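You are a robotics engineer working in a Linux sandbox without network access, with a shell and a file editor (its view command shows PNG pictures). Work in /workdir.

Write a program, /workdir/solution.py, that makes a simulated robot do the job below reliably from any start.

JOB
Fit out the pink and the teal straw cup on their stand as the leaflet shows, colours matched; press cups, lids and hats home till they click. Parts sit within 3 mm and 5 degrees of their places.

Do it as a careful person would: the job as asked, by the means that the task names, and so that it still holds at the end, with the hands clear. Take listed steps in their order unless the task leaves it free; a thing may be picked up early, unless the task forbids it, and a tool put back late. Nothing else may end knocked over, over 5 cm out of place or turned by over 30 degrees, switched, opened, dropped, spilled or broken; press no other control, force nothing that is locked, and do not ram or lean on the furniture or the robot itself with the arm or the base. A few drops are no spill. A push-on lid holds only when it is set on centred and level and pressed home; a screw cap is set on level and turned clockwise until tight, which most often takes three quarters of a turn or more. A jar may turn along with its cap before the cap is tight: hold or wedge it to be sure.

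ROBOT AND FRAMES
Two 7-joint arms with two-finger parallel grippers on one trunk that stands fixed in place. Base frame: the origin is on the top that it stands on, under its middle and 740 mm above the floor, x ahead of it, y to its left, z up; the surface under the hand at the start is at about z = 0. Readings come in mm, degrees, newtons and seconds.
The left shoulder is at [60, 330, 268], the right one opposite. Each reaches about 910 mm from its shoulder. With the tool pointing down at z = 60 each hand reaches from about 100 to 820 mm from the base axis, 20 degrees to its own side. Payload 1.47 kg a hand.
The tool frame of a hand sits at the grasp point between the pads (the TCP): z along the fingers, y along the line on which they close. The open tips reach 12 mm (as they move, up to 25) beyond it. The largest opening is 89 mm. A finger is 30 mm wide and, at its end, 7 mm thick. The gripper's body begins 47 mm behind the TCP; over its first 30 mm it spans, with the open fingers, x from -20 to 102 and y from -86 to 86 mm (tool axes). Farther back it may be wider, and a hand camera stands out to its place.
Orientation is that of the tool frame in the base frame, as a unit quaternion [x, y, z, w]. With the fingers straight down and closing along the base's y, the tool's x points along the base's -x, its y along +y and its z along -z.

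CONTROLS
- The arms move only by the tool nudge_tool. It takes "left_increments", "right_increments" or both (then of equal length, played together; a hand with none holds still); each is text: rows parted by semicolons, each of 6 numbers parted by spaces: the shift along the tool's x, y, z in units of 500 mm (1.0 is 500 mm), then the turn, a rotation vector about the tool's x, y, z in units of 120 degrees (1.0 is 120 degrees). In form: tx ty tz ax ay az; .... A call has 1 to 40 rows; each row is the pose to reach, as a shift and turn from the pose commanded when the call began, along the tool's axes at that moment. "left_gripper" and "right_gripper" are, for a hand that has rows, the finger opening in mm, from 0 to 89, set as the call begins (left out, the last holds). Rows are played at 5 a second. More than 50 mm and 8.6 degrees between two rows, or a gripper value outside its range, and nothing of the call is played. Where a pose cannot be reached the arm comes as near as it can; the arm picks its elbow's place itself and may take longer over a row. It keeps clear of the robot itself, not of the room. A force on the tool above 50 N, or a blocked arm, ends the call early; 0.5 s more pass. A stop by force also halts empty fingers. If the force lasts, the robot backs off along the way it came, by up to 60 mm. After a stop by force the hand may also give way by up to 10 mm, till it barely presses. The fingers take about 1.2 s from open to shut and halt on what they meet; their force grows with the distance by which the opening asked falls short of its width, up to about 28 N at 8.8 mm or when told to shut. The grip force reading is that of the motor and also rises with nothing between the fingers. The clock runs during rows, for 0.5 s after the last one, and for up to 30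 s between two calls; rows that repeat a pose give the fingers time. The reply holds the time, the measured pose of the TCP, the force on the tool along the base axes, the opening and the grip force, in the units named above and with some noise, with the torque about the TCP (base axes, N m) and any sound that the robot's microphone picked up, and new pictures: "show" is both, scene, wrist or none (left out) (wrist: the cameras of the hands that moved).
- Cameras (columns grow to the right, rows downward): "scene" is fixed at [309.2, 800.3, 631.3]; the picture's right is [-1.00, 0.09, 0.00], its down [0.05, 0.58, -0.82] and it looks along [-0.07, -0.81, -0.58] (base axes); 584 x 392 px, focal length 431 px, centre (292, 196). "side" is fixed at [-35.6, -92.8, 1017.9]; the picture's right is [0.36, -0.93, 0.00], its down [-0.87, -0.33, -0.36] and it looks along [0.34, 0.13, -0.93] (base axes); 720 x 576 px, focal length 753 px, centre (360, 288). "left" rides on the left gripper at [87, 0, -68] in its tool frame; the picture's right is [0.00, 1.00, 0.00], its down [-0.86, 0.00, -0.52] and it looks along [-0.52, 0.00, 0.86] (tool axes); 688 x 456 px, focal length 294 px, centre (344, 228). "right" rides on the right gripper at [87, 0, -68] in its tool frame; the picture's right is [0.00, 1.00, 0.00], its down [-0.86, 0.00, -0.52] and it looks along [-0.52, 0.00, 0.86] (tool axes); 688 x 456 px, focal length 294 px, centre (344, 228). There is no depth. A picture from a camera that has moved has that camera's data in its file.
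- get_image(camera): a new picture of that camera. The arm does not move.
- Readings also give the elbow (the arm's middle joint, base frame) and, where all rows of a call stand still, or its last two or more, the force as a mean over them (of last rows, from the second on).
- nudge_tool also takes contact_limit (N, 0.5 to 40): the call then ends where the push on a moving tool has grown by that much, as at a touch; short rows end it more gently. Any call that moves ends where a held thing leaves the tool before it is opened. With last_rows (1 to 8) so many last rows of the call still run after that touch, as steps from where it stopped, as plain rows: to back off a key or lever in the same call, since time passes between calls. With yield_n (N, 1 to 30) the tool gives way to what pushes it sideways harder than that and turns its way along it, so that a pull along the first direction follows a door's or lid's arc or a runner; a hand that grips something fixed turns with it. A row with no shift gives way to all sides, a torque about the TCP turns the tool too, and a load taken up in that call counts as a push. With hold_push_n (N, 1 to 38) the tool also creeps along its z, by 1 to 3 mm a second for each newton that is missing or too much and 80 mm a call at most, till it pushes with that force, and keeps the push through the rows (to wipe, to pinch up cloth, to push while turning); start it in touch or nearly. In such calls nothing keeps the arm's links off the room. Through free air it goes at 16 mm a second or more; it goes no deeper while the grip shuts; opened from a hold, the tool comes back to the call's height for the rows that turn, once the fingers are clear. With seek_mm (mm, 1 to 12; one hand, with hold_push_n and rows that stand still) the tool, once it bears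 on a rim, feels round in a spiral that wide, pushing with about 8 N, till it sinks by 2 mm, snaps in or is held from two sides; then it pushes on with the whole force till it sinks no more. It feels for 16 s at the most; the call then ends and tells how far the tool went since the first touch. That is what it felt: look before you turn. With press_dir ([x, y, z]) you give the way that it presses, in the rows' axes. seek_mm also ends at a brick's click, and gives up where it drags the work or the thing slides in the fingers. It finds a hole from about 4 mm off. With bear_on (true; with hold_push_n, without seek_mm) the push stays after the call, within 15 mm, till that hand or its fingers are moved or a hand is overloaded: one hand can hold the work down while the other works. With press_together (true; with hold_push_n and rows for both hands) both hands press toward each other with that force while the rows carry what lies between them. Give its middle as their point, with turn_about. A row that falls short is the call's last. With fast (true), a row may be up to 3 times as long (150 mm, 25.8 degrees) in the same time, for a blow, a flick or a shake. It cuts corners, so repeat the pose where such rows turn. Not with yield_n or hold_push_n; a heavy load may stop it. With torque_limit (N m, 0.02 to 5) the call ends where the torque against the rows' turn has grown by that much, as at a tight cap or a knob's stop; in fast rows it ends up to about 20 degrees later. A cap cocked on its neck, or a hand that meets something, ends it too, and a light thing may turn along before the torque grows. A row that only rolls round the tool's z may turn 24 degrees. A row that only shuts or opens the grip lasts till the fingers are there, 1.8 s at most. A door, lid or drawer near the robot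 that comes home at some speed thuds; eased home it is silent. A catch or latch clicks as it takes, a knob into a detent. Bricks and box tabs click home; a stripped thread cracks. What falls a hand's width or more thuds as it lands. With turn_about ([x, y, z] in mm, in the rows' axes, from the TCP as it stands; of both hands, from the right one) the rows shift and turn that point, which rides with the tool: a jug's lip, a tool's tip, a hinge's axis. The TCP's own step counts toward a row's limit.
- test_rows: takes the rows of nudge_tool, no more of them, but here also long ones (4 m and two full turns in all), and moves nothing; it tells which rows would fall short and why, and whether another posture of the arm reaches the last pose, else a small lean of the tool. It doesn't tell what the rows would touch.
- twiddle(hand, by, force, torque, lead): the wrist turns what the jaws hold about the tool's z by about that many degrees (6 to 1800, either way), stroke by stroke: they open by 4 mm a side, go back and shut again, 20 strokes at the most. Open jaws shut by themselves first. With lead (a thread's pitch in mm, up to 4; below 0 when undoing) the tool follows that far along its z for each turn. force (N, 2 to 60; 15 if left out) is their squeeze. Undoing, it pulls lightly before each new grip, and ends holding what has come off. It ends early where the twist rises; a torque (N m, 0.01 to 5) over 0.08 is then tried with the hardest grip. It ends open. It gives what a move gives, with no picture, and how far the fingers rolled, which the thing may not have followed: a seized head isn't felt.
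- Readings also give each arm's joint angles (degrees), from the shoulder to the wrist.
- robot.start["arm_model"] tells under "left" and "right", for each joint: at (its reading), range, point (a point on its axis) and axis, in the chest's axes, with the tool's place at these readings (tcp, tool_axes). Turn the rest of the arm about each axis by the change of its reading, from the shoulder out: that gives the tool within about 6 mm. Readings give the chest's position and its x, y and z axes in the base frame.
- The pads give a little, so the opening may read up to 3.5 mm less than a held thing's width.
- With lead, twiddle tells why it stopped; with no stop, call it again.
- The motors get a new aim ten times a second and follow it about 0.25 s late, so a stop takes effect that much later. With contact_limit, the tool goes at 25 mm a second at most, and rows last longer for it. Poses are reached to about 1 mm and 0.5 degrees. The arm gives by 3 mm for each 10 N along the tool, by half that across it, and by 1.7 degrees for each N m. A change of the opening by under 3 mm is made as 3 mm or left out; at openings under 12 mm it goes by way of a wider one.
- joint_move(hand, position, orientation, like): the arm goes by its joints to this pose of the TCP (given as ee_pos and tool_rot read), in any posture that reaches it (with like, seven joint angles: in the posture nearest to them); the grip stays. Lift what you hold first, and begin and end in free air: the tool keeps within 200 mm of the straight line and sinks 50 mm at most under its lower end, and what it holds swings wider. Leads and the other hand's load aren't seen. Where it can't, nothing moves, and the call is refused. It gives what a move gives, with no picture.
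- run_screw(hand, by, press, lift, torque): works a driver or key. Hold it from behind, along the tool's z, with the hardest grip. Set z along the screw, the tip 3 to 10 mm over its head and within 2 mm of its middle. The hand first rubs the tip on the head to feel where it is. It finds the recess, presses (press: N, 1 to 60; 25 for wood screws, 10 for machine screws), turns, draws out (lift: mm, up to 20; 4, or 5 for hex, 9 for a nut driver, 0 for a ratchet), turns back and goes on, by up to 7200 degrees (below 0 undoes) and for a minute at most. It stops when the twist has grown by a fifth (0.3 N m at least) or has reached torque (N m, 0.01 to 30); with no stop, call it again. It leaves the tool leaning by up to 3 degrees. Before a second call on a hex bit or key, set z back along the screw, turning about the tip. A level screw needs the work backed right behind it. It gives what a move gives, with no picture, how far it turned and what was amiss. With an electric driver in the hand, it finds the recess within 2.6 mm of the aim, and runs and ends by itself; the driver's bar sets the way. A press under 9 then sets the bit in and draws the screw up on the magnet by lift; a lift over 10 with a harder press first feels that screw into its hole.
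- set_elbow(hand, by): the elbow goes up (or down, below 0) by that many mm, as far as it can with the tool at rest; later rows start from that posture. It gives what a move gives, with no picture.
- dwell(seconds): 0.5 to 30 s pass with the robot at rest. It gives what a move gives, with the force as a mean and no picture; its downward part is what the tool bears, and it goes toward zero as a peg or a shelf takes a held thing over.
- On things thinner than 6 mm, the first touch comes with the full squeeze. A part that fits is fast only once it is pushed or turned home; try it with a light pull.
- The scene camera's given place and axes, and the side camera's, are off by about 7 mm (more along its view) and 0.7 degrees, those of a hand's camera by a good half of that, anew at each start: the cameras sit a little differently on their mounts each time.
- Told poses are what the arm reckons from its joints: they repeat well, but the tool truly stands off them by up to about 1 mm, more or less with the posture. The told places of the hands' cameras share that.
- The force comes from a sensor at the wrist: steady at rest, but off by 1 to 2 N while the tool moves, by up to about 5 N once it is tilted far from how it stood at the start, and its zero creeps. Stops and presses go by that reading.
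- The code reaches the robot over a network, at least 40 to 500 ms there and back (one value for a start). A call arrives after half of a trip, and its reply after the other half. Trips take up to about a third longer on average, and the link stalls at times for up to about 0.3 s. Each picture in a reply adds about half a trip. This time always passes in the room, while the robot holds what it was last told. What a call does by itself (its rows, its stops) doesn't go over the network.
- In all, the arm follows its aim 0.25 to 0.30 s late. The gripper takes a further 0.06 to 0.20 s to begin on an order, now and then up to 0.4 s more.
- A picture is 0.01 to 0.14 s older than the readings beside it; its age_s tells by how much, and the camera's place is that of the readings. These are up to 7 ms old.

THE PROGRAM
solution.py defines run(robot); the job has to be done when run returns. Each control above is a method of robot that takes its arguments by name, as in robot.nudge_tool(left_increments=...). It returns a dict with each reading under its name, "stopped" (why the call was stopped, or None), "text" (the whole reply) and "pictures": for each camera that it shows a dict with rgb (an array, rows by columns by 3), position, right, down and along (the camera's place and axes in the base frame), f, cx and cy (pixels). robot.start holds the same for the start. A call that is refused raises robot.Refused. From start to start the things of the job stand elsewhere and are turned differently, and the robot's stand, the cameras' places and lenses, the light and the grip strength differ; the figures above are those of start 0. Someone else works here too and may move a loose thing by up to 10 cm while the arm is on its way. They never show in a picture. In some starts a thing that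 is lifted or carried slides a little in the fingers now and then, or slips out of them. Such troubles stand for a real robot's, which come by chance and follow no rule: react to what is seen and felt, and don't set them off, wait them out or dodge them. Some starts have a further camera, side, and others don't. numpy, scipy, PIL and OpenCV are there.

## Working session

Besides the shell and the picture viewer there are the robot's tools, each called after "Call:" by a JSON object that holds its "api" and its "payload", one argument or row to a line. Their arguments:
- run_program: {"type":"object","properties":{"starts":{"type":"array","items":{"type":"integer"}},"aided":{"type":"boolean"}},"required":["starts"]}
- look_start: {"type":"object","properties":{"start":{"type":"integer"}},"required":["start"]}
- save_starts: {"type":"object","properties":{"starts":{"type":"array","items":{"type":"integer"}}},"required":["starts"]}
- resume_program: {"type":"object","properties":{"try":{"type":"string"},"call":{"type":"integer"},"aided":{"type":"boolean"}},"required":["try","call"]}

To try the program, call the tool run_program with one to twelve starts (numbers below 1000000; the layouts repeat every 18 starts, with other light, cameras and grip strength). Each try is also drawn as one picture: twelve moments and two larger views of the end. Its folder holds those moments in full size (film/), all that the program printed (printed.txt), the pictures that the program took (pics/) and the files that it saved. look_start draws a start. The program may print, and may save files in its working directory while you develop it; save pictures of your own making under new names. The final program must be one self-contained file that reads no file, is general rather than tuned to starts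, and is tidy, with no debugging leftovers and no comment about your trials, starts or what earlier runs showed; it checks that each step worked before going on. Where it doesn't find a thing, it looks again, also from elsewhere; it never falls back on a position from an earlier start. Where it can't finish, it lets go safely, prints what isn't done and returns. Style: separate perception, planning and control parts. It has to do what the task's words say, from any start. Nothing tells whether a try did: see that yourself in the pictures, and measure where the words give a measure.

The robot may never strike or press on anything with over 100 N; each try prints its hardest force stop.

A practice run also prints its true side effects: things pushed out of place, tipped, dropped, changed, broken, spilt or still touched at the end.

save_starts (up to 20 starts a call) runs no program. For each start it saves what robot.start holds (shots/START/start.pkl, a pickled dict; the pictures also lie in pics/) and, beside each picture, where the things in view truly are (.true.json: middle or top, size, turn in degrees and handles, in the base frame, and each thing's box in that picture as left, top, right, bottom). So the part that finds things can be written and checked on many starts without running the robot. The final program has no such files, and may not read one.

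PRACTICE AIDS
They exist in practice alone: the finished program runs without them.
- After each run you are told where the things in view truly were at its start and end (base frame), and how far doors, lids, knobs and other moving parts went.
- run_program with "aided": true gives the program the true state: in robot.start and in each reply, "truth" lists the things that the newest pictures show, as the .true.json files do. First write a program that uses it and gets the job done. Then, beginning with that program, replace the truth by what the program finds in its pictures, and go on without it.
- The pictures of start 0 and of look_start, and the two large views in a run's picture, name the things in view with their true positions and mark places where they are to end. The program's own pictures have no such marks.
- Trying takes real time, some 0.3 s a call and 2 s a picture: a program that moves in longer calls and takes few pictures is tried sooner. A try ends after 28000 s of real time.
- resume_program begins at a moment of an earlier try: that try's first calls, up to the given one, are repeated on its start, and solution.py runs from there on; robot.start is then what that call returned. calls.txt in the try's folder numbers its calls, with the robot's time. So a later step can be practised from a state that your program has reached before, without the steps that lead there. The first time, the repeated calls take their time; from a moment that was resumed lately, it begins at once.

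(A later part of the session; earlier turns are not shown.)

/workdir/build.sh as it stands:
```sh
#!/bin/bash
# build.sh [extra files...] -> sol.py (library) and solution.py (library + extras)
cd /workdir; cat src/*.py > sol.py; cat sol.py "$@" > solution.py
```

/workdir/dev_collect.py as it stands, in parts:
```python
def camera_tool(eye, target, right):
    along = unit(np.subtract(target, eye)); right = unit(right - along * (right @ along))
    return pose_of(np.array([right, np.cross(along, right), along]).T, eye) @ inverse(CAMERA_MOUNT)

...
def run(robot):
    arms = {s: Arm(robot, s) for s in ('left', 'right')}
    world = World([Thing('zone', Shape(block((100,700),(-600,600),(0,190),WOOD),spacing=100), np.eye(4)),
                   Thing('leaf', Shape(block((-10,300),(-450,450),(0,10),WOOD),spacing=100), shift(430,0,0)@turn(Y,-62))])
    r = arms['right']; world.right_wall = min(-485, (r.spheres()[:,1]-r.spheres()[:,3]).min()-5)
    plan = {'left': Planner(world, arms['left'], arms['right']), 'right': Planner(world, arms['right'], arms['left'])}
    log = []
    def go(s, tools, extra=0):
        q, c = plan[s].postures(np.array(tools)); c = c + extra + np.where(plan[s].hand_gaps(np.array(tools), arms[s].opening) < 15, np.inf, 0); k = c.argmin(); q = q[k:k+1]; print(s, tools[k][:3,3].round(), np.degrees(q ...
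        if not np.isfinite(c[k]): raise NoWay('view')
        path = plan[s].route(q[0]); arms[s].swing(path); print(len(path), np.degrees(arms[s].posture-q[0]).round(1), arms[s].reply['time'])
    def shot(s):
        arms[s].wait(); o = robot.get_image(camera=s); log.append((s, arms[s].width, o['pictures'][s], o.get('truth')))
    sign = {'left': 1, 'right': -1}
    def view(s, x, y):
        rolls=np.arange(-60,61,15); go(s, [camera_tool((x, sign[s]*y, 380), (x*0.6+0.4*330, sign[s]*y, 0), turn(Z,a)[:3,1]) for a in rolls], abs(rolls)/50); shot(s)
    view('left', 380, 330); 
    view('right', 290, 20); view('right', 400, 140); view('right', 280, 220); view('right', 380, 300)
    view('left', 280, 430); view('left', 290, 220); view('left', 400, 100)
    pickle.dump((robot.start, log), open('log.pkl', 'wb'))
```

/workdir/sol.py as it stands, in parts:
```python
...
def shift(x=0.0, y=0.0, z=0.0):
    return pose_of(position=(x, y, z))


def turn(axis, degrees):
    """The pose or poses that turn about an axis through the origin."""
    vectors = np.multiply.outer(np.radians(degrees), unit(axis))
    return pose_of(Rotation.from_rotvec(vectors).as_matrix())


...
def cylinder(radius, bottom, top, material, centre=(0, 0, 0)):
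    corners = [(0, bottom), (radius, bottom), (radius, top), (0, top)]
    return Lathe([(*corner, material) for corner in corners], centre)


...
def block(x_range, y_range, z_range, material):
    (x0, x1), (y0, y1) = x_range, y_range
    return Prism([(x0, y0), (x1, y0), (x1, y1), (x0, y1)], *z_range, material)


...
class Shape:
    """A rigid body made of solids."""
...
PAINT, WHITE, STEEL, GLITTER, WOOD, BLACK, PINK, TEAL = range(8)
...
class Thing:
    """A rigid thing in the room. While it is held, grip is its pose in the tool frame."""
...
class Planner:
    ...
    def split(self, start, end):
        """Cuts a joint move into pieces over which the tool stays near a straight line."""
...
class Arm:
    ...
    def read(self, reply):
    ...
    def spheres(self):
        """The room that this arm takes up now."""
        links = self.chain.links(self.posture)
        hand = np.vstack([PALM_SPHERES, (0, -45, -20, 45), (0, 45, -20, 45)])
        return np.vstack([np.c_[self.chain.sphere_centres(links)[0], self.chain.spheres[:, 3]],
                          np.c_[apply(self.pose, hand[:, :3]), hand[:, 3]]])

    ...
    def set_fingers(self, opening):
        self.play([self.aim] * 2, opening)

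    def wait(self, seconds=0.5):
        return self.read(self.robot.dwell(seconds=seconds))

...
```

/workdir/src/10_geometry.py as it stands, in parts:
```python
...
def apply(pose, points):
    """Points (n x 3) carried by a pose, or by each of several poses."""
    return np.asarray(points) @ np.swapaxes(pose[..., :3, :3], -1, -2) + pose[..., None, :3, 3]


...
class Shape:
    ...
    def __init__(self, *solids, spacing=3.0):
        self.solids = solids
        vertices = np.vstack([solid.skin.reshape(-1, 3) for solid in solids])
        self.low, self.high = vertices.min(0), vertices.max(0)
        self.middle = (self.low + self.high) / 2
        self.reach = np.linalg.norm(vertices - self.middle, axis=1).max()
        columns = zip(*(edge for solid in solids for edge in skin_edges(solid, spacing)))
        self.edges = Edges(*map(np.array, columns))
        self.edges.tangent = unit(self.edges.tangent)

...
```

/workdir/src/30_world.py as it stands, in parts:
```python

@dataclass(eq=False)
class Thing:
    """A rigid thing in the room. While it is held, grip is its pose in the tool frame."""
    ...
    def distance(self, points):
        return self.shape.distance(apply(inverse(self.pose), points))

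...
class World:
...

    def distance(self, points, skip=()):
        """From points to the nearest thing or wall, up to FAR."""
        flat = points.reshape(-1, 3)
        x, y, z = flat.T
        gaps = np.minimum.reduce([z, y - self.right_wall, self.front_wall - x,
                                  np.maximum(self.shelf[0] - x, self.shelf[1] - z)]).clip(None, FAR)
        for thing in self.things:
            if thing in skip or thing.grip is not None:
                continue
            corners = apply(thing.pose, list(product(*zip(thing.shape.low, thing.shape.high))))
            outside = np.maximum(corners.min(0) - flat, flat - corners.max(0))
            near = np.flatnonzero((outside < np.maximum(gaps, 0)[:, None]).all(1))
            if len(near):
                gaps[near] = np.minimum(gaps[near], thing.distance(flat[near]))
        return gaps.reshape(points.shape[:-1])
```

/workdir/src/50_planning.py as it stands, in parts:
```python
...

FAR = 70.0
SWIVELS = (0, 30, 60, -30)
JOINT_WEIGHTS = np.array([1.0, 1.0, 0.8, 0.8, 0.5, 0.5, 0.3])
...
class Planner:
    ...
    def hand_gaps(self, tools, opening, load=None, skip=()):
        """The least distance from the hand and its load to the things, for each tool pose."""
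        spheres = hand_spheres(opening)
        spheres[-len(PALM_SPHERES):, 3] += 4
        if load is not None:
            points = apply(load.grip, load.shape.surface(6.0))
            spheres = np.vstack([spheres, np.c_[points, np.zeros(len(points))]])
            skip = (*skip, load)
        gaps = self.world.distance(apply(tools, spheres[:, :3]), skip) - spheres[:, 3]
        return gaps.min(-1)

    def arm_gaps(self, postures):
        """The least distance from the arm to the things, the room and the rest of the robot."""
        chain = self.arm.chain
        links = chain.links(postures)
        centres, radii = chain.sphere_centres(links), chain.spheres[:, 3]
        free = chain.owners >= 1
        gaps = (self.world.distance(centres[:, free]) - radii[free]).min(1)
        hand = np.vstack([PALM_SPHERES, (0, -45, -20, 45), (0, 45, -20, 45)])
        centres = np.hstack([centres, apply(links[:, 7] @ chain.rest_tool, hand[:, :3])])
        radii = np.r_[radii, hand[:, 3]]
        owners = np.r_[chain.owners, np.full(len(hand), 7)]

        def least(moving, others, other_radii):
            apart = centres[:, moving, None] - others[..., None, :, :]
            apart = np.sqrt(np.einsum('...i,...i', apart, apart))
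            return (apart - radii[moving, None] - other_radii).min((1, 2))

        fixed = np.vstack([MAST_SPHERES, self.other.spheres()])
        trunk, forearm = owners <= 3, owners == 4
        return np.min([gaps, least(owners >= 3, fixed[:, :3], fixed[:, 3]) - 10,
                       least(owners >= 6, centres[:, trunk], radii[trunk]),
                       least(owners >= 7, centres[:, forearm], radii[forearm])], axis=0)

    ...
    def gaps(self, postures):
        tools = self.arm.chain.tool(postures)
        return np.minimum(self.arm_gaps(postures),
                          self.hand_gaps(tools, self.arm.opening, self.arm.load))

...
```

```bash
cd /workdir; python3 - <<'E'
s=open('src/30_world.py').read()
a=s.index('    def distance(self, points, skip=()):')
s=s[:a]+'''    def gaps(self, centres, radii=0.0, skip=()):
        """From spheres to the nearest thing or wall, up to FAR."""
        flat = centres.reshape(-1, 3)
        x, y, z = flat.T
        distances = np.minimum.reduce([
            z, y - self.right_wall, self.front_wall - x,
            np.maximum(self.shelf[0] - x, self.shelf[1] - z),
            np.broadcast_to(FAR + radii, centres.shape[:-1]).ravel()])
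        for thing in self.things:
            if thing in skip or thing.grip is not None:
                continue
            corners = apply(thing.pose, thing.shape.corners)
            outside = np.maximum(corners.min(0) - flat, flat - corners.max(0))
            near = np.flatnonzero((outside < np.maximum(distances, 0)[:, None]).all(1))
            if len(near):
                distances[near] = np.minimum(distances[near], thing.distance(flat[near]))
        return distances.reshape(centres.shape[:-1]) - radii

'''
s=s.replace("@dataclass\nclass World:","FAR = 50.0\n\n\n@dataclass\nclass World:")
open('src/30_world.py','w').write(s)
s=open('src/50_planning.py').read()
s=s.replace("FAR = 70.0\n","")
s=s.replace("""        gaps = self.world.distance(apply(tools, spheres[:, :3]), skip) - spheres[:, 3]
        return gaps.min(-1)""","""        return self.world.gaps(apply(tools, spheres[:, :3]), spheres[:, 3], skip).min(-1)""")
s=s.replace("gaps = (self.world.distance(centres[:, free]) - radii[free]).min(1)","gaps = self.world.gaps(centres[:, free], radii[free]).min(1)")
open('src/50_planning.py','w').write(s)
s=open('src/10_geometry.py').read()
s=s.replace("        self.middle = (self.low + self.high) / 2\n","        self.middle = (self.low + self.high) / 2\n        self.corners = np.array(list(product(*zip(self.low, self.high))))\n")
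open('src/10_geometry.py','w').write(s)
E
./build.sh dev_collect.py; python3 fake.py 15 14; for i in 0 1 2 3 4 5 6 7 8 9 10 11 12 13 16 17; do python3 fake.py $i 2>&1 | tail -1; done; rm -f log.pkl
```

```text
left [402. 358. 275.] [  15.   -2.  -30.  111.   14.  100. -150.] 2.32778687845073
1 [0. 0. 0. 0. 0. 0. 0.] 1
right [334. -20. 279.] [  38.    5.    0.  102.   17.   95. -144.] 1.1497262077526147
1 [0. 0. 0. 0. 0. 0. 0.] 3
right [ 430. -150.  274.] [  16.   12.    0.   95.   17.  104. -150.] 1.3819432544584274
1 [0. 0. 0. 0. 0. 0. 0.] 5
right [ 313. -248.  278.] [  -2.  -27.    0.  135.   21.   93. -140.] 2.66694742057202
1 [ 0. -0.  0.  0.  0.  0.  0.] 7
right [ 394. -266.  276.] [ 24.  -4.   0. 115. -17.  98. 145.] 2.8461367451867092
1 [0. 0. 0. 0. 0. 0. 0.] 9
left [319. 410. 279.] [ -2. -22.   0. 130. -16.  96. 150.] 2.4719461078049982
1 [0. 0. 0. 0. 0. 0. 0.] 11
left [332. 230. 278.] [  44.  -18.  -30.  124.    6.   96. -149.] 2.01925026610869
1 [0. 0. 0. 0. 0. 0. 0.] 13
left [432. 100. 274.] [  -0.   22.   30.   85.    7.  107. -149.] 1.6610375115396876
1 [0. 0. 0. 0. 0. 0. 0.] 15
== 15 0.3162529468536377
left [402. 358. 275.] [  15.   -2.  -30.  111.   14.  100. -150.] 2.1609590504360385
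1 [0. 0. 0. 0. 0. 0. 0.] 1
right [334. -20. 279.] [  10.    6.   30.  102.   15.   95. -142.] 1.9855165553901475
1 [0. 0. 0. 0. 0. 0. 0.] 3
right [ 432. -140.  274.] [  -5.   19.   30.   89.    6.  107. -154.] 1.3213663569867091
1 [0. 0. 0. 0. 0. 0. 0.] 5
right [ 313. -248.  278.] [  -2.  -27.    0.  135.   21.   93. -140.] 2.816886315654939
1 [0. 0. 0. 0. 0. 0. 0.] 7
right [ 394. -266.  276.] [ 24.  -4.   0. 115. -17.  98. 145.] 2.843485381222937
1 [0. 0. 0. 0. 0. 0. 0.] 9
left [319. 410. 279.] [ -2. -22.   0. 130. -16.  96. 150.] 2.46882904826422
1 [0. 0. 0. 0. 0. 0. 0.] 11
left [332. 230. 278.] [  44.  -18.  -30.  124.    6.   96. -149.] 2.0155282680334325
1 [0. 0. 0. 0. 0. 0. 0.] 13
left [432. 100. 274.] [  -0.   22.   30.   85.    7.  107. -149.] 1.657586314123591
1 [-0.  0.  0.  0.  0.  0.  0.] 15
== 14 0.3618454933166504
== 0 0.47299695014953613
== 1 0.30788087844848633
== 2 0.43294239044189453
== 3 0.33768773078918457
== 4 0.29869627952575684
== 5 0.33493781089782715
== 6 0.331920862197876
== 7 0.32436037063598633
== 8 0.3377103805541992
== 9 0.3764820098876953
== 10 0.47859787940979004
== 11 0.2911074161529541
== 12 0.3633406162261963
== 13 0.30944323539733887
== 16 0.655458927154541
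== 17 0.3412282466888428
```

```bash
cd /workdir; python3 - <<'E'
s=open('dev_collect.py').read()
s=s.replace("""    pickle.dump((robot.start""","""    if log[-1][3] is not None:
        T = [t for l in log for t in l[3]]; st = [t for t in T if 'stand' in t['name']][0]; c = np.array(st['centre'])
        world.things[0] = Thing('zone', Shape(block((100,700),(-600,600),(0,70),WOOD),spacing=100), np.eye(4))
        for t in log[-1][3] + log[4][3]:
            if t['name'].split()[-1] in ('cup', 'straw'):
                world.things.append(Thing('t', Shape(cylinder(35, 0, t['foot_top_z'][1], WOOD), spacing=100), shift(*t['centre'][:2], 0)))
        for s in ('left', 'right'):
            for k, (az, el) in enumerate(((0, 62), (90, 65), (180, 80), (-90, 65), (0, 90))):
                opts = [(a, e, d) for a in (az, az+15, az-15, az+30, az-30) for e in (el, el+10) for d in (200, 230, 260)]
                tools = []
                for a, e, d in opts:
                    R = turn(Z, a)[:3, :3]; al = R @ [np.cos(np.radians(e)), 0, -np.sin(np.radians(e))]
                    tools.append(camera_tool(c - al*d, c, R[:, 1]))
                try: go(s, tools, np.array([abs(a-az)/30 + (d-200)/30 for a, e, d in opts]))
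                except NoWay: continue
                if k in (3, 4): arms[s].set_fingers((55, 12)[k-3]); arms[s].wait(1.0)
                shot(s)
            if s == 'left': view('left', 380, 330)
    pickle.dump((robot.start""")
open('dev_collect.py','w').write(s)
E
./build.sh dev_collect.py
```

```text
(no output)
```

Call:
{"api": "run_program", "payload": {
  "starts": [22,33,20],
  "aided": true
}}

```text
start 22: the program ran to its end; ended at 99 s after 65 calls; force stops 0; side effects: none; picture: runs/007_start22/film.png
truly, at the start (base frame, mm): white cup stand middle [286.0, 5.0, 13.0], turned 104.0 degrees; pink cup boot middle [428.0, -166.0, 21.0], turned -73.0 degrees; pink handle ring middle [435.0, -255.0, 21.0], turned -174.0 degrees; pink straw middle [418.0, -360.0, 91.0], turned -90.0 degrees; snowflake charm middle [238.0, -270.0, 21.0], turned -90.0 degrees; teal cup boot middle [244.0, 204.0, 21.0], turned -90.0 degrees; teal handle ring middle [414.0, 229.0, 40.0], turned -90.0 degrees; teal straw middle [419.0, 369.0, 91.0], turned -90.0 degrees; snowflake charm middle [239.0, 279.0, 21.0], turned -90.0 degrees; pink glitter cup middle [333.0, -345.0, 66.0], turned -90.0 degrees; pink cup lid middle [326.0, -274.0, 17.0], turned -90.0 degrees; pink straw hat middle [269.0, -327.0, 15.0], turned -103.0 degrees; teal glitter cup middle [358.0, 356.0, 35.0], turned -108.0 degrees; teal cup lid middle [324.0, 249.0, 17.0], turned -90.0 degrees; teal straw hat middle [239.0, 354.0, 22.0], turned -90.0 degrees; leaflet middle [611.0, 31.0, 133.0], turned -96.0 degrees
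truly, at the end (base frame, mm): white cup stand middle [286.0, 5.0, 13.0], turned 104.0 degrees; pink cup boot middle [428.0, -166.0, 21.0], turned -73.0 degrees; pink handle ring middle [435.0, -255.0, 21.0], turned -174.0 degrees; pink straw middle [418.0, -360.0, 91.0], turned -90.0 degrees; snowflake charm middle [238.0, -270.0, 21.0], turned -90.0 degrees; teal cup boot middle [244.0, 204.0, 21.0], turned -90.0 degrees; teal handle ring middle [414.0, 229.0, 40.0], turned -90.0 degrees; teal straw middle [419.0, 369.0, 91.0], turned -90.0 degrees; snowflake charm middle [239.0, 279.0, 21.0], turned -90.0 degrees; pink glitter cup middle [333.0, -345.0, 66.0], turned -90.0 degrees; pink cup lid middle [326.0, -274.0, 17.0], turned -90.0 degrees; pink straw hat middle [269.0, -327.0, 15.0], turned -103.0 degrees; teal glitter cup middle [358.0, 356.0, 35.0], turned -108.0 degrees; teal cup lid middle [324.0, 249.0, 17.0], turned -90.0 degrees; teal straw hat middle [239.0, 354.0, 22.0], turned -90.0 degrees; leaflet middle [611.0, 31.0, 133.0], turned -96.0 degrees
left [402. 358. 275.] [  15.   -2.  -30.  111.   14.  100. -150.] 2.180348573462049
1 [ 2.7  0.1 -2.7 -0.1  0.1  0.1  0.1] 2.4
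right [334. -20. 279.] [  66.    6.  -30.  102.   20.   96. -146.] 1.2841294694191816
1 [-1.7 -0.1  1.9  0.1 -0.2 -0.1  0.3] 5.4
right [ 426. -160.  275.] [  40.    8.  -30.  102.   24.  100. -143.] 1.5295085845902885
1 [-2.4 -0.4  2.4  0.4 -0.1 -0.4  0.2] 8.3
right [ 323. -230.  279.] [  44.  -20.  -30.  126.    6.   96. -148.] 1.3796773656605388
1 [-1.2  0.   1.2  0.2  0.1 -0.2 -0.4] 11.0
right [ 402. -328.  275.] [  19.   -3.  -30.  113.   15.   99. -146.] 1.9666303817969255
1 [-1.8  0.2  1.4  0.   0.3  0.  -0.2] 13.7
left [319. 410. 279.] [ -2. -22.   0. 130. -16.  96. 150.] 2.489563706131571
1 [-3.6 -0.1  3.1  0.1  0.7 -0.4 -0.9] 22.6
left [332. 230. 278.] [  44.  -18.  -30.  124.    6.   96. -149.] 2.0411427864354956
1 [ 1.  -0.1 -0.8 -0.  -0.1  0.1  0.4] 30.6
left [430. 110. 274.] [  45.   17.  -30.   91.   24.  106. -151.] 1.6590406405292604
1 [-0.3  0.2  0.2 -0.2 -0.1  0.2  0. ] 33.5
left [293.   5. 117.] [  50.    2.    0.  133.   12.   54. -139.] 0.9493060592870411
1 [ 2.2 -0.1 -2.1  0.1  0.2 -0.  -0.1] 36.9
left [286.  -0. 117.] [ 54.  -6.   0. 145.   6.  36. -40.] 0.6837684278446531
1 [-3.8 -0.   3.9 -0.   0.6  0.2 -0.3] 41.1
left [264.   5. 115.] [ 64. -10.   0. 151. -35.  34.  93.] 1.091697238825061
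1 [-2.5 -0.1  2.3  0.3  0.6 -0.6 -0.8] 45.9
left [286.  10. 117.] [ 56.  -2.   0. 138.  -5.  49. 149.] 0.8404589753880072
1 [-2.2 -0.2  2.2  0.3  0.1 -0.2 -0.1] 49.3
left [325.   5. 140.] [  40.   15.    0.  114.   20.   77. -149.] 2.4570040588391966
1 [-4.2  0.   4.5  0.  -0.9 -0.2  0.6] 60.6
left [402. 358. 275.] [  15.   -2.  -30.  111.   14.  100. -150.] 1.9144886383176827
1 [-3.1  0.   3.2  0.1  0.1 -0.1 -0.1] 67.7
right [293.   5. 117.] [  21.    4.   30.  131.   10.   54. -136.] 0.8536803919219342
1 [ 4.   0.1 -3.9 -0.2  0.2  0.2 -0.2] 71.1
right [286.  -0. 117.] [ 27.  -0.  30. 136.  -4.  49. 150.] 1.0796400244513165
1 [ 5.4  0.1 -5.5 -0.   0.1  0.  -0. ] 78.9
right [264.   5. 115.] [ 35. -10.  30. 150. -28.  32.  88.] 0.9336447718158158
1 [ 2.4  0.1 -2.4  0.1 -1.  -0.   0.4] 82.3
right [286.  10. 117.] [ 25.  -5.  30. 144.  10.  36. -43.] 0.8041811982336264
1 [ 5.6  0.3 -5.6  0.1 -0.9 -0.1  0.8] 87.1
right [325.   5. 140.] [  14.   18.   30.  113.   13.   75. -142.] 2.026190768480266
1 [-1.8  0.2  2.1  0.1 -0.7 -0.2  0.5] 94.6

start 33: the program ran to its end; ended at 117 s after 69 calls; force stops 0; side effects: none; picture: runs/007_start33/film.png
truly, at the start (base frame, mm): white cup stand middle [336.0, 60.0, 13.0], turned -177.0 degrees; pink cup boot middle [231.0, -74.0, 21.0], turned -12.0 degrees; pink handle ring middle [413.0, -120.0, 40.0], turned -90.0 degrees; pink straw middle [418.0, -260.0, 91.0], turned -90.0 degrees; snowflake charm middle [238.0, -170.0, 21.0], turned -90.0 degrees; teal cup boot middle [231.0, 279.0, 21.0], turned -53.0 degrees; teal handle ring middle [419.0, 328.0, 40.0], turned -91.0 degrees; teal straw middle [426.0, 467.0, 91.0], turned -91.0 degrees; snowflake charm middle [245.0, 380.0, 21.0],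 turned -91.0 degrees; pink glitter cup middle [360.0, -234.0, 35.0], turned 68.0 degrees; pink cup lid middle [315.0, -96.0, 17.0], turned 82.0 degrees; pink straw hat middle [315.0, -34.0, 7.0], turned 134.0 degrees; teal glitter cup middle [364.0, 457.0, 35.0], turned 160.0 degrees; teal cup lid middle [329.0, 349.0, 17.0], turned -91.0 degrees; teal straw hat middle [219.0, 431.0, 15.0], turned 160.0 degrees; leaflet middle [589.0, 148.0, 133.0], turned -89.0 degrees
truly, at the end (base frame, mm): white cup stand middle [336.0, 60.0, 13.0], turned -177.0 degrees; pink cup boot middle [231.0, -74.0, 21.0], turned -12.0 degrees; pink handle ring middle [413.0, -120.0, 40.0], turned -90.0 degrees; pink straw middle [418.0, -260.0, 91.0], turned -90.0 degrees; snowflake charm middle [238.0, -170.0, 21.0], turned -90.0 degrees; teal cup boot middle [231.0, 279.0, 21.0], turned -53.0 degrees; teal handle ring middle [419.0, 328.0, 40.0], turned -91.0 degrees; teal straw middle [426.0, 467.0, 91.0], turned -91.0 degrees; snowflake charm middle [245.0, 380.0, 21.0], turned -91.0 degrees; pink glitter cup middle [360.0, -234.0, 35.0], turned 68.0 degrees; pink cup lid middle [315.0, -96.0, 17.0], turned 82.0 degrees; pink straw hat middle [315.0, -34.0, 7.0], turned 134.0 degrees; teal glitter cup middle [364.0, 457.0, 35.0], turned 160.0 degrees; teal cup lid middle [329.0, 349.0, 17.0], turned -91.0 degrees; teal straw hat middle [219.0, 431.0, 15.0], turned 160.0 degrees; leaflet middle [589.0, 148.0, 133.0], turned -89.0 degrees
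left [402. 358. 275.] [  15.   -2.  -30.  111.   14.  100. -150.] 2.314871922269072
1 [ 1.8 -0.3 -1.6  0.3 -0.1 -0.2  0.3] 1.7
right [334. -20. 279.] [  38.    5.    0.  102.   17.   95. -144.] 0.9961584355317256
2 [-0.7  0.3  0.9 -0.3 -0.2  0.2  0.1] 7.6
right [ 430. -150.  274.] [  16.   12.    0.   95.   17.  104. -150.] 1.3769253821194738
1 [-1.   0.   1.   0.1 -0.  -0.   0. ] 10.4
right [ 313. -248.  278.] [  -2.  -28.    0.  135.   21.   93. -140.] 2.6876358272396383
1 [-0.7  0.1  0.7 -0.1  0.2  0.2 -0.4] 14.4
right [ 394. -266.  276.] [ 24.  -4.   0. 115. -17.  98. 145.] 2.851959504433643
1 [-8.5 -0.   8.3 -0.   0.3 -0.  -0.2] 22.4
left [319. 410. 279.] [ -2. -22.   0. 130. -16.  96. 150.] 2.482780431329604
1 [-1.5 -0.1  1.3  0.   0.2 -0.3 -0.4] 30.6
left [332. 230. 278.] [  44.  -18.  -30.  124.    6.   96. -149.] 2.0308765685714345
1 [ 0.3  0.1 -0.3  0.   0.  -0.   0.2] 38.8
left [432. 100. 274.] [  -0.   22.   30.   85.    7.  107. -149.] 1.6644084949447524
1 [-0.2  0.   0.2  0.1  0.1 -0.1  0.2] 42.5
left [343.  60. 117.] [  10.    2.   30.  133.    9.   56. -146.] 0.9363891561791444
1 [-5.   0.2  5.  -0.1 -0.3 -0.   0.4] 46.1
left [336.  55. 117.] [ 14.  -9.  30. 146.  15.  38. -58.] 0.7884814004879321
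1 [-1.2  0.   1.2 -0.2  0.2  0.1  0.2] 50.3
left [314.  60. 115.] [ 23. -17.  30. 158. -20.  25.  70.] 1.4200486557936898
1 [-2.5 -0.4  2.8  0.1  1.8 -0.4 -1.2] 55.2
left [336.  65. 117.] [ 16.  -4.  30. 140.  -3.  48. 138.] 0.6793031017333343
1 [-0.6  0.2  0.7 -0.2 -0.2  0.1  0.4] 59.0
left [375.  60. 140.] [   4.   19.   30.  112.    8.   78. -148.] 2.3643375622717446
1 [-1.8  0.6  2.1 -0.2 -0.7  0.1  0.7] 70.4
left [402. 358. 275.] [ -15.   -2.    0.  111.   14.  100. -151.] 1.9307959783196176
2 [-9.5 -0.2  9.2  0.2  0.3  0.1 -0.5] 77.8
right [343.  60. 117.] [  22.   18.   30.  115.    1.   58. -129.] 1.0747932284513566
2 [-2.2  0.5  2.4  0.  -1.2 -0.1  1.1] 86.9
right [336.  55. 117.] [ 56.  12.   0. 120.  -4.  53. 149.] 1.3012356101217584
1 [-0.8  0.   0.8 -0.1 -0.2  0.1 -0.2] 94.7
right [314.  60. 115.] [ 62.   4.   0. 135. -34.  35.  90.] 0.8635528467306847
1 [-6.8 -0.2  6.8  0.1 -0.9  0.2  0.5] 98.4
right [336.  65. 117.] [ 54.   8.   0. 128.   6.  39. -40.] 0.6785738881281387
1 [-7.6  0.   7.5  0.1 -1.5 -0.1  0.9] 103.4
right [375.  60. 140.] [  18.   33.   30.   93.    7.   80. -136.] 2.109047642756541
2 [ 1.6 -0.2 -1.9 -0.3  0.8  0.3 -0.6] 112.2

start 20: the program ran to its end; ended at 117 s after 68 calls; force stops 0; side effects: none; picture: runs/007_start20/film.png
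truly, at the start (base frame, mm): white cup stand middle [345.0, -40.0, 13.0], turned -93.0 degrees; pink cup boot middle [224.0, -189.0, 20.0], turned 157.0 degrees; pink handle ring middle [413.0, -270.0, 40.0], turned -90.0 degrees; pink straw middle [418.0, -410.0, 91.0], turned -90.0 degrees; snowflake charm middle [238.0, -320.0, 21.0], turned -90.0 degrees; teal cup boot middle [207.0, 170.0, 21.0], turned -96.0 degrees; teal handle ring middle [379.0, 177.0, 40.0], turned -96.0 degrees; teal straw middle [398.0, 316.0, 91.0], turned -96.0 degrees; snowflake charm middle [210.0, 245.0, 21.0], turned -96.0 degrees; pink glitter cup middle [297.0, -391.0, 35.0], turned 136.0 degrees; pink cup lid middle [323.0, -290.0, 17.0], turned -90.0 degrees; pink straw hat middle [175.0, -371.0, 7.0], turned -65.0 degrees; teal glitter cup middle [239.0, 326.0, 35.0], turned 108.0 degrees; teal cup lid middle [291.0, 206.0, 17.0], turned -96.0 degrees; teal straw hat middle [257.0, 152.0, 15.0], turned 174.0 degrees; leaflet middle [590.0, -176.0, 133.0], turned -83.0 degrees
truly, at the end (base frame, mm): white cup stand middle [345.0, -40.0, 13.0], turned -93.0 degrees; pink cup boot middle [224.0, -189.0, 20.0], turned 157.0 degrees; pink handle ring middle [413.0, -270.0, 40.0], turned -90.0 degrees; pink straw middle [418.0, -410.0, 91.0], turned -90.0 degrees; snowflake charm middle [238.0, -320.0, 21.0], turned -90.0 degrees; teal cup boot middle [207.0, 170.0, 21.0], turned -96.0 degrees; teal handle ring middle [379.0, 177.0, 40.0], turned -96.0 degrees; teal straw middle [398.0, 316.0, 91.0], turned -96.0 degrees; snowflake charm middle [210.0, 245.0, 21.0], turned -96.0 degrees; pink glitter cup middle [297.0, -391.0, 35.0], turned 136.0 degrees; pink cup lid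 middle [323.0, -290.0, 17.0], turned -90.0 degrees; pink straw hat middle [175.0, -371.0, 7.0], turned -65.0 degrees; teal glitter cup middle [239.0, 326.0, 35.0], turned 108.0 degrees; teal cup lid middle [291.0, 206.0, 17.0], turned -96.0 degrees; teal straw hat middle [257.0, 152.0, 15.0], turned 174.0 degrees; leaflet middle [590.0, -176.0, 133.0], turned -83.0 degrees
left [402. 358. 275.] [  15.   -2.  -30.  111.   14.  100. -150.] 2.2497518165076995
1 [ 3.7 -0.3 -3.7  0.1 -0.  -0.1  0.1] 2.0
right [334. -20. 279.] [  66.    6.  -30.  102.   20.   96. -146.] 1.411895232653844
1 [ 3.   0.4 -3.1 -0.2  0.3  0.2 -0.2] 5.9
right [ 426. -160.  275.] [  40.    8.  -30.  102.   24.  100. -143.] 1.5574431254363634
1 [-2.5  0.1  2.6 -0.2 -0.2  0.2  0.1] 9.3
right [ 323. -230.  279.] [  44.  -20.  -30.  126.    6.   96. -148.] 1.3863229034569524
1 [-1.1  0.   1.   0.2  0.1 -0.1 -0.1] 12.8
right [ 402. -328.  275.] [  19.   -3.  -30.  113.   15.   99. -146.] 1.96565644248936
1 [-1.4 -0.   1.2  0.1  0.1 -0.  -0.1] 16.1
left [319. 410. 279.] [ -2. -22.   0. 130. -16.  96. 150.] 2.495793066331262
1 [-1.4 -0.1  1.2  0.   0.2 -0.1 -0.5] 24.8
left [332. 230. 278.] [  44.  -18.  -30.  124.    6.   96. -149.] 2.022035065559039
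1 [ 0.1  0.2 -0.2 -0.1  0.2  0.1  0.1] 33.5
left [432. 100. 274.] [  -0.   22.   30.   85.    7.  107. -149.] 1.6501103095888785
1 [-0.2  0.2  0.  -0.3  0.   0.2  0. ] 37.5
left [352. -40. 117.] [  19.   17.   30.  117.    2.   57. -132.] 0.6875428213274589
1 [-1.5  0.5  1.6 -0.3 -0.8  0.4  0.5] 41.7
left [345. -45. 117.] [ 22.   7.  30. 131.   0.  38. -39.] 0.5744574832030329
1 [ 2.9 -0.  -3.  -0.2  0.5  0.4 -0.4] 46.5
left [323. -40. 115.] [ 30.   2.  30. 138. -36.  34.  89.] 0.9375993023736084
1 [ 7.9 -0.1 -7.8 -0.2  0.9  0.3 -0.6] 51.9
left [345. -35. 117.] [ 54.  11.   0. 122.  -5.  52. 147.] 0.9196483884512918
1 [-1.7 -0.1  1.6  0.1 -0.3 -0.1  0.4] 56.0
left [384. -40. 140.] [  15.   31.   30.   95.    6.   80. -138.] 2.5801745407777794
2 [-2.1  0.5  2.7  0.1 -1.2 -0.1  1. ] 69.4
left [402. 358. 275.] [  15.   -2.  -30.  111.   14.  100. -150.] 2.097418698389804
2 [-7.1  0.1  6.9  0.   0.2  0.1 -0.1] 78.9
right [334. -40. 117.] [  46.   -2.    0.  139.    3.   45. -137.] 0.8529070212721529
1 [-2.1  0.2  2.  -0.3  0.3  0.3 -0.3] 82.8
right [345. -45. 117.] [ 47.  -0.   0. 136.  -6.  49. 141.] 0.8516295230691732
1 [-8.8 -0.   9.   0.1 -0.2 -0.1  0.2] 91.1
right [323. -40. 115.] [ 52. -10.   0. 153. -36.  29.  83.] 1.198296296820881
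1 [-4.3 -0.1  4.4  0.1  1.5 -0.4 -1.2] 95.1
right [345. -35. 117.] [ 44.  -4.   0. 143.   7.  37. -51.] 0.7785891765176814
1 [ 5.4 -0.1 -5.5  0.1 -0.3 -0.2  0. ] 100.6
right [384. -40. 140.] [   6.   22.   30.  107.    7.   79. -146.] 2.5267773929467494
2 [ 0.6 -0.1 -0.6 -0.2  0.1  0.2 -0. ] 110.7
```

```bash
cd /workdir; ls runs
```

```text
002_start4
003_start1
004_start1
005_start1
006_start1
007_start20
007_start22
007_start33
```

```bash
cd /workdir && ls -la && wc -l src/*.py && cat build.sh
```

```text
total 160
drwxr-xr-x  8 agent agent  4096 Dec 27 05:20 .
drwxr-xr-x 22 root  root   4096 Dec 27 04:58 ..
-rw-r--r--  1 agent agent  2115 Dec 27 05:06 ba.py
-rw-r--r--  1 agent agent  1509 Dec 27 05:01 base.py
-rwxr-xr-x  1 agent agent   161 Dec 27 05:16 build.sh
-rw-r--r--  1 agent agent  3146 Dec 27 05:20 dev_collect.py
-rw-r--r--  1 agent agent  1597 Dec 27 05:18 fake.py
-rw-r--r--  1 agent agent   602 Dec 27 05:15 geo0.py
-rw-r--r--  1 agent agent   469 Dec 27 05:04 mont.py
-rw-r--r--  1 agent agent  1786 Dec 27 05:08 ov.py
drwxr-xr-x  2 agent agent  4096 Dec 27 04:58 pics
-rw-r--r--  1 agent agent   819 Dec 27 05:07 rect.py
drwxr-xr-x 10 agent agent  4096 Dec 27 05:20 runs
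drwxr-xr-x 20 agent agent  4096 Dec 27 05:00 shots
-rw-r--r--  1 agent agent 33762 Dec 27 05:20 sol.py
-rw-r--r--  1 agent agent 36908 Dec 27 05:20 solution.py
drwxr-xr-x  2 agent agent  4096 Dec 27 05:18 src
drwxr-xr-x  3 agent agent  4096 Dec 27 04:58 start0
-rw-r--r--  1 agent agent   458 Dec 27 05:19 t.py
-rw-r--r--  1 agent agent  1766 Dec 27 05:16 t_kin.py
-rw-r--r--  1 agent agent   775 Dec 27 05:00 tr.py
drwxr-xr-x  2 agent agent  4096 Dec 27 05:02 v
   15 src/00_head.py
  251 src/10_geometry.py
   46 src/20_parts.py
  133 src/25_robot.py
   47 src/30_world.py
   14 src/40_perception.py
  151 src/50_planning.py
   85 src/60_control.py
  742 total
#!/bin/bash
# build.sh [extra files...] -> sol.py (library) and solution.py (library + extras)
cd /workdir; cat src/*.py > sol.py; cat sol.py "$@" > solution.py
```

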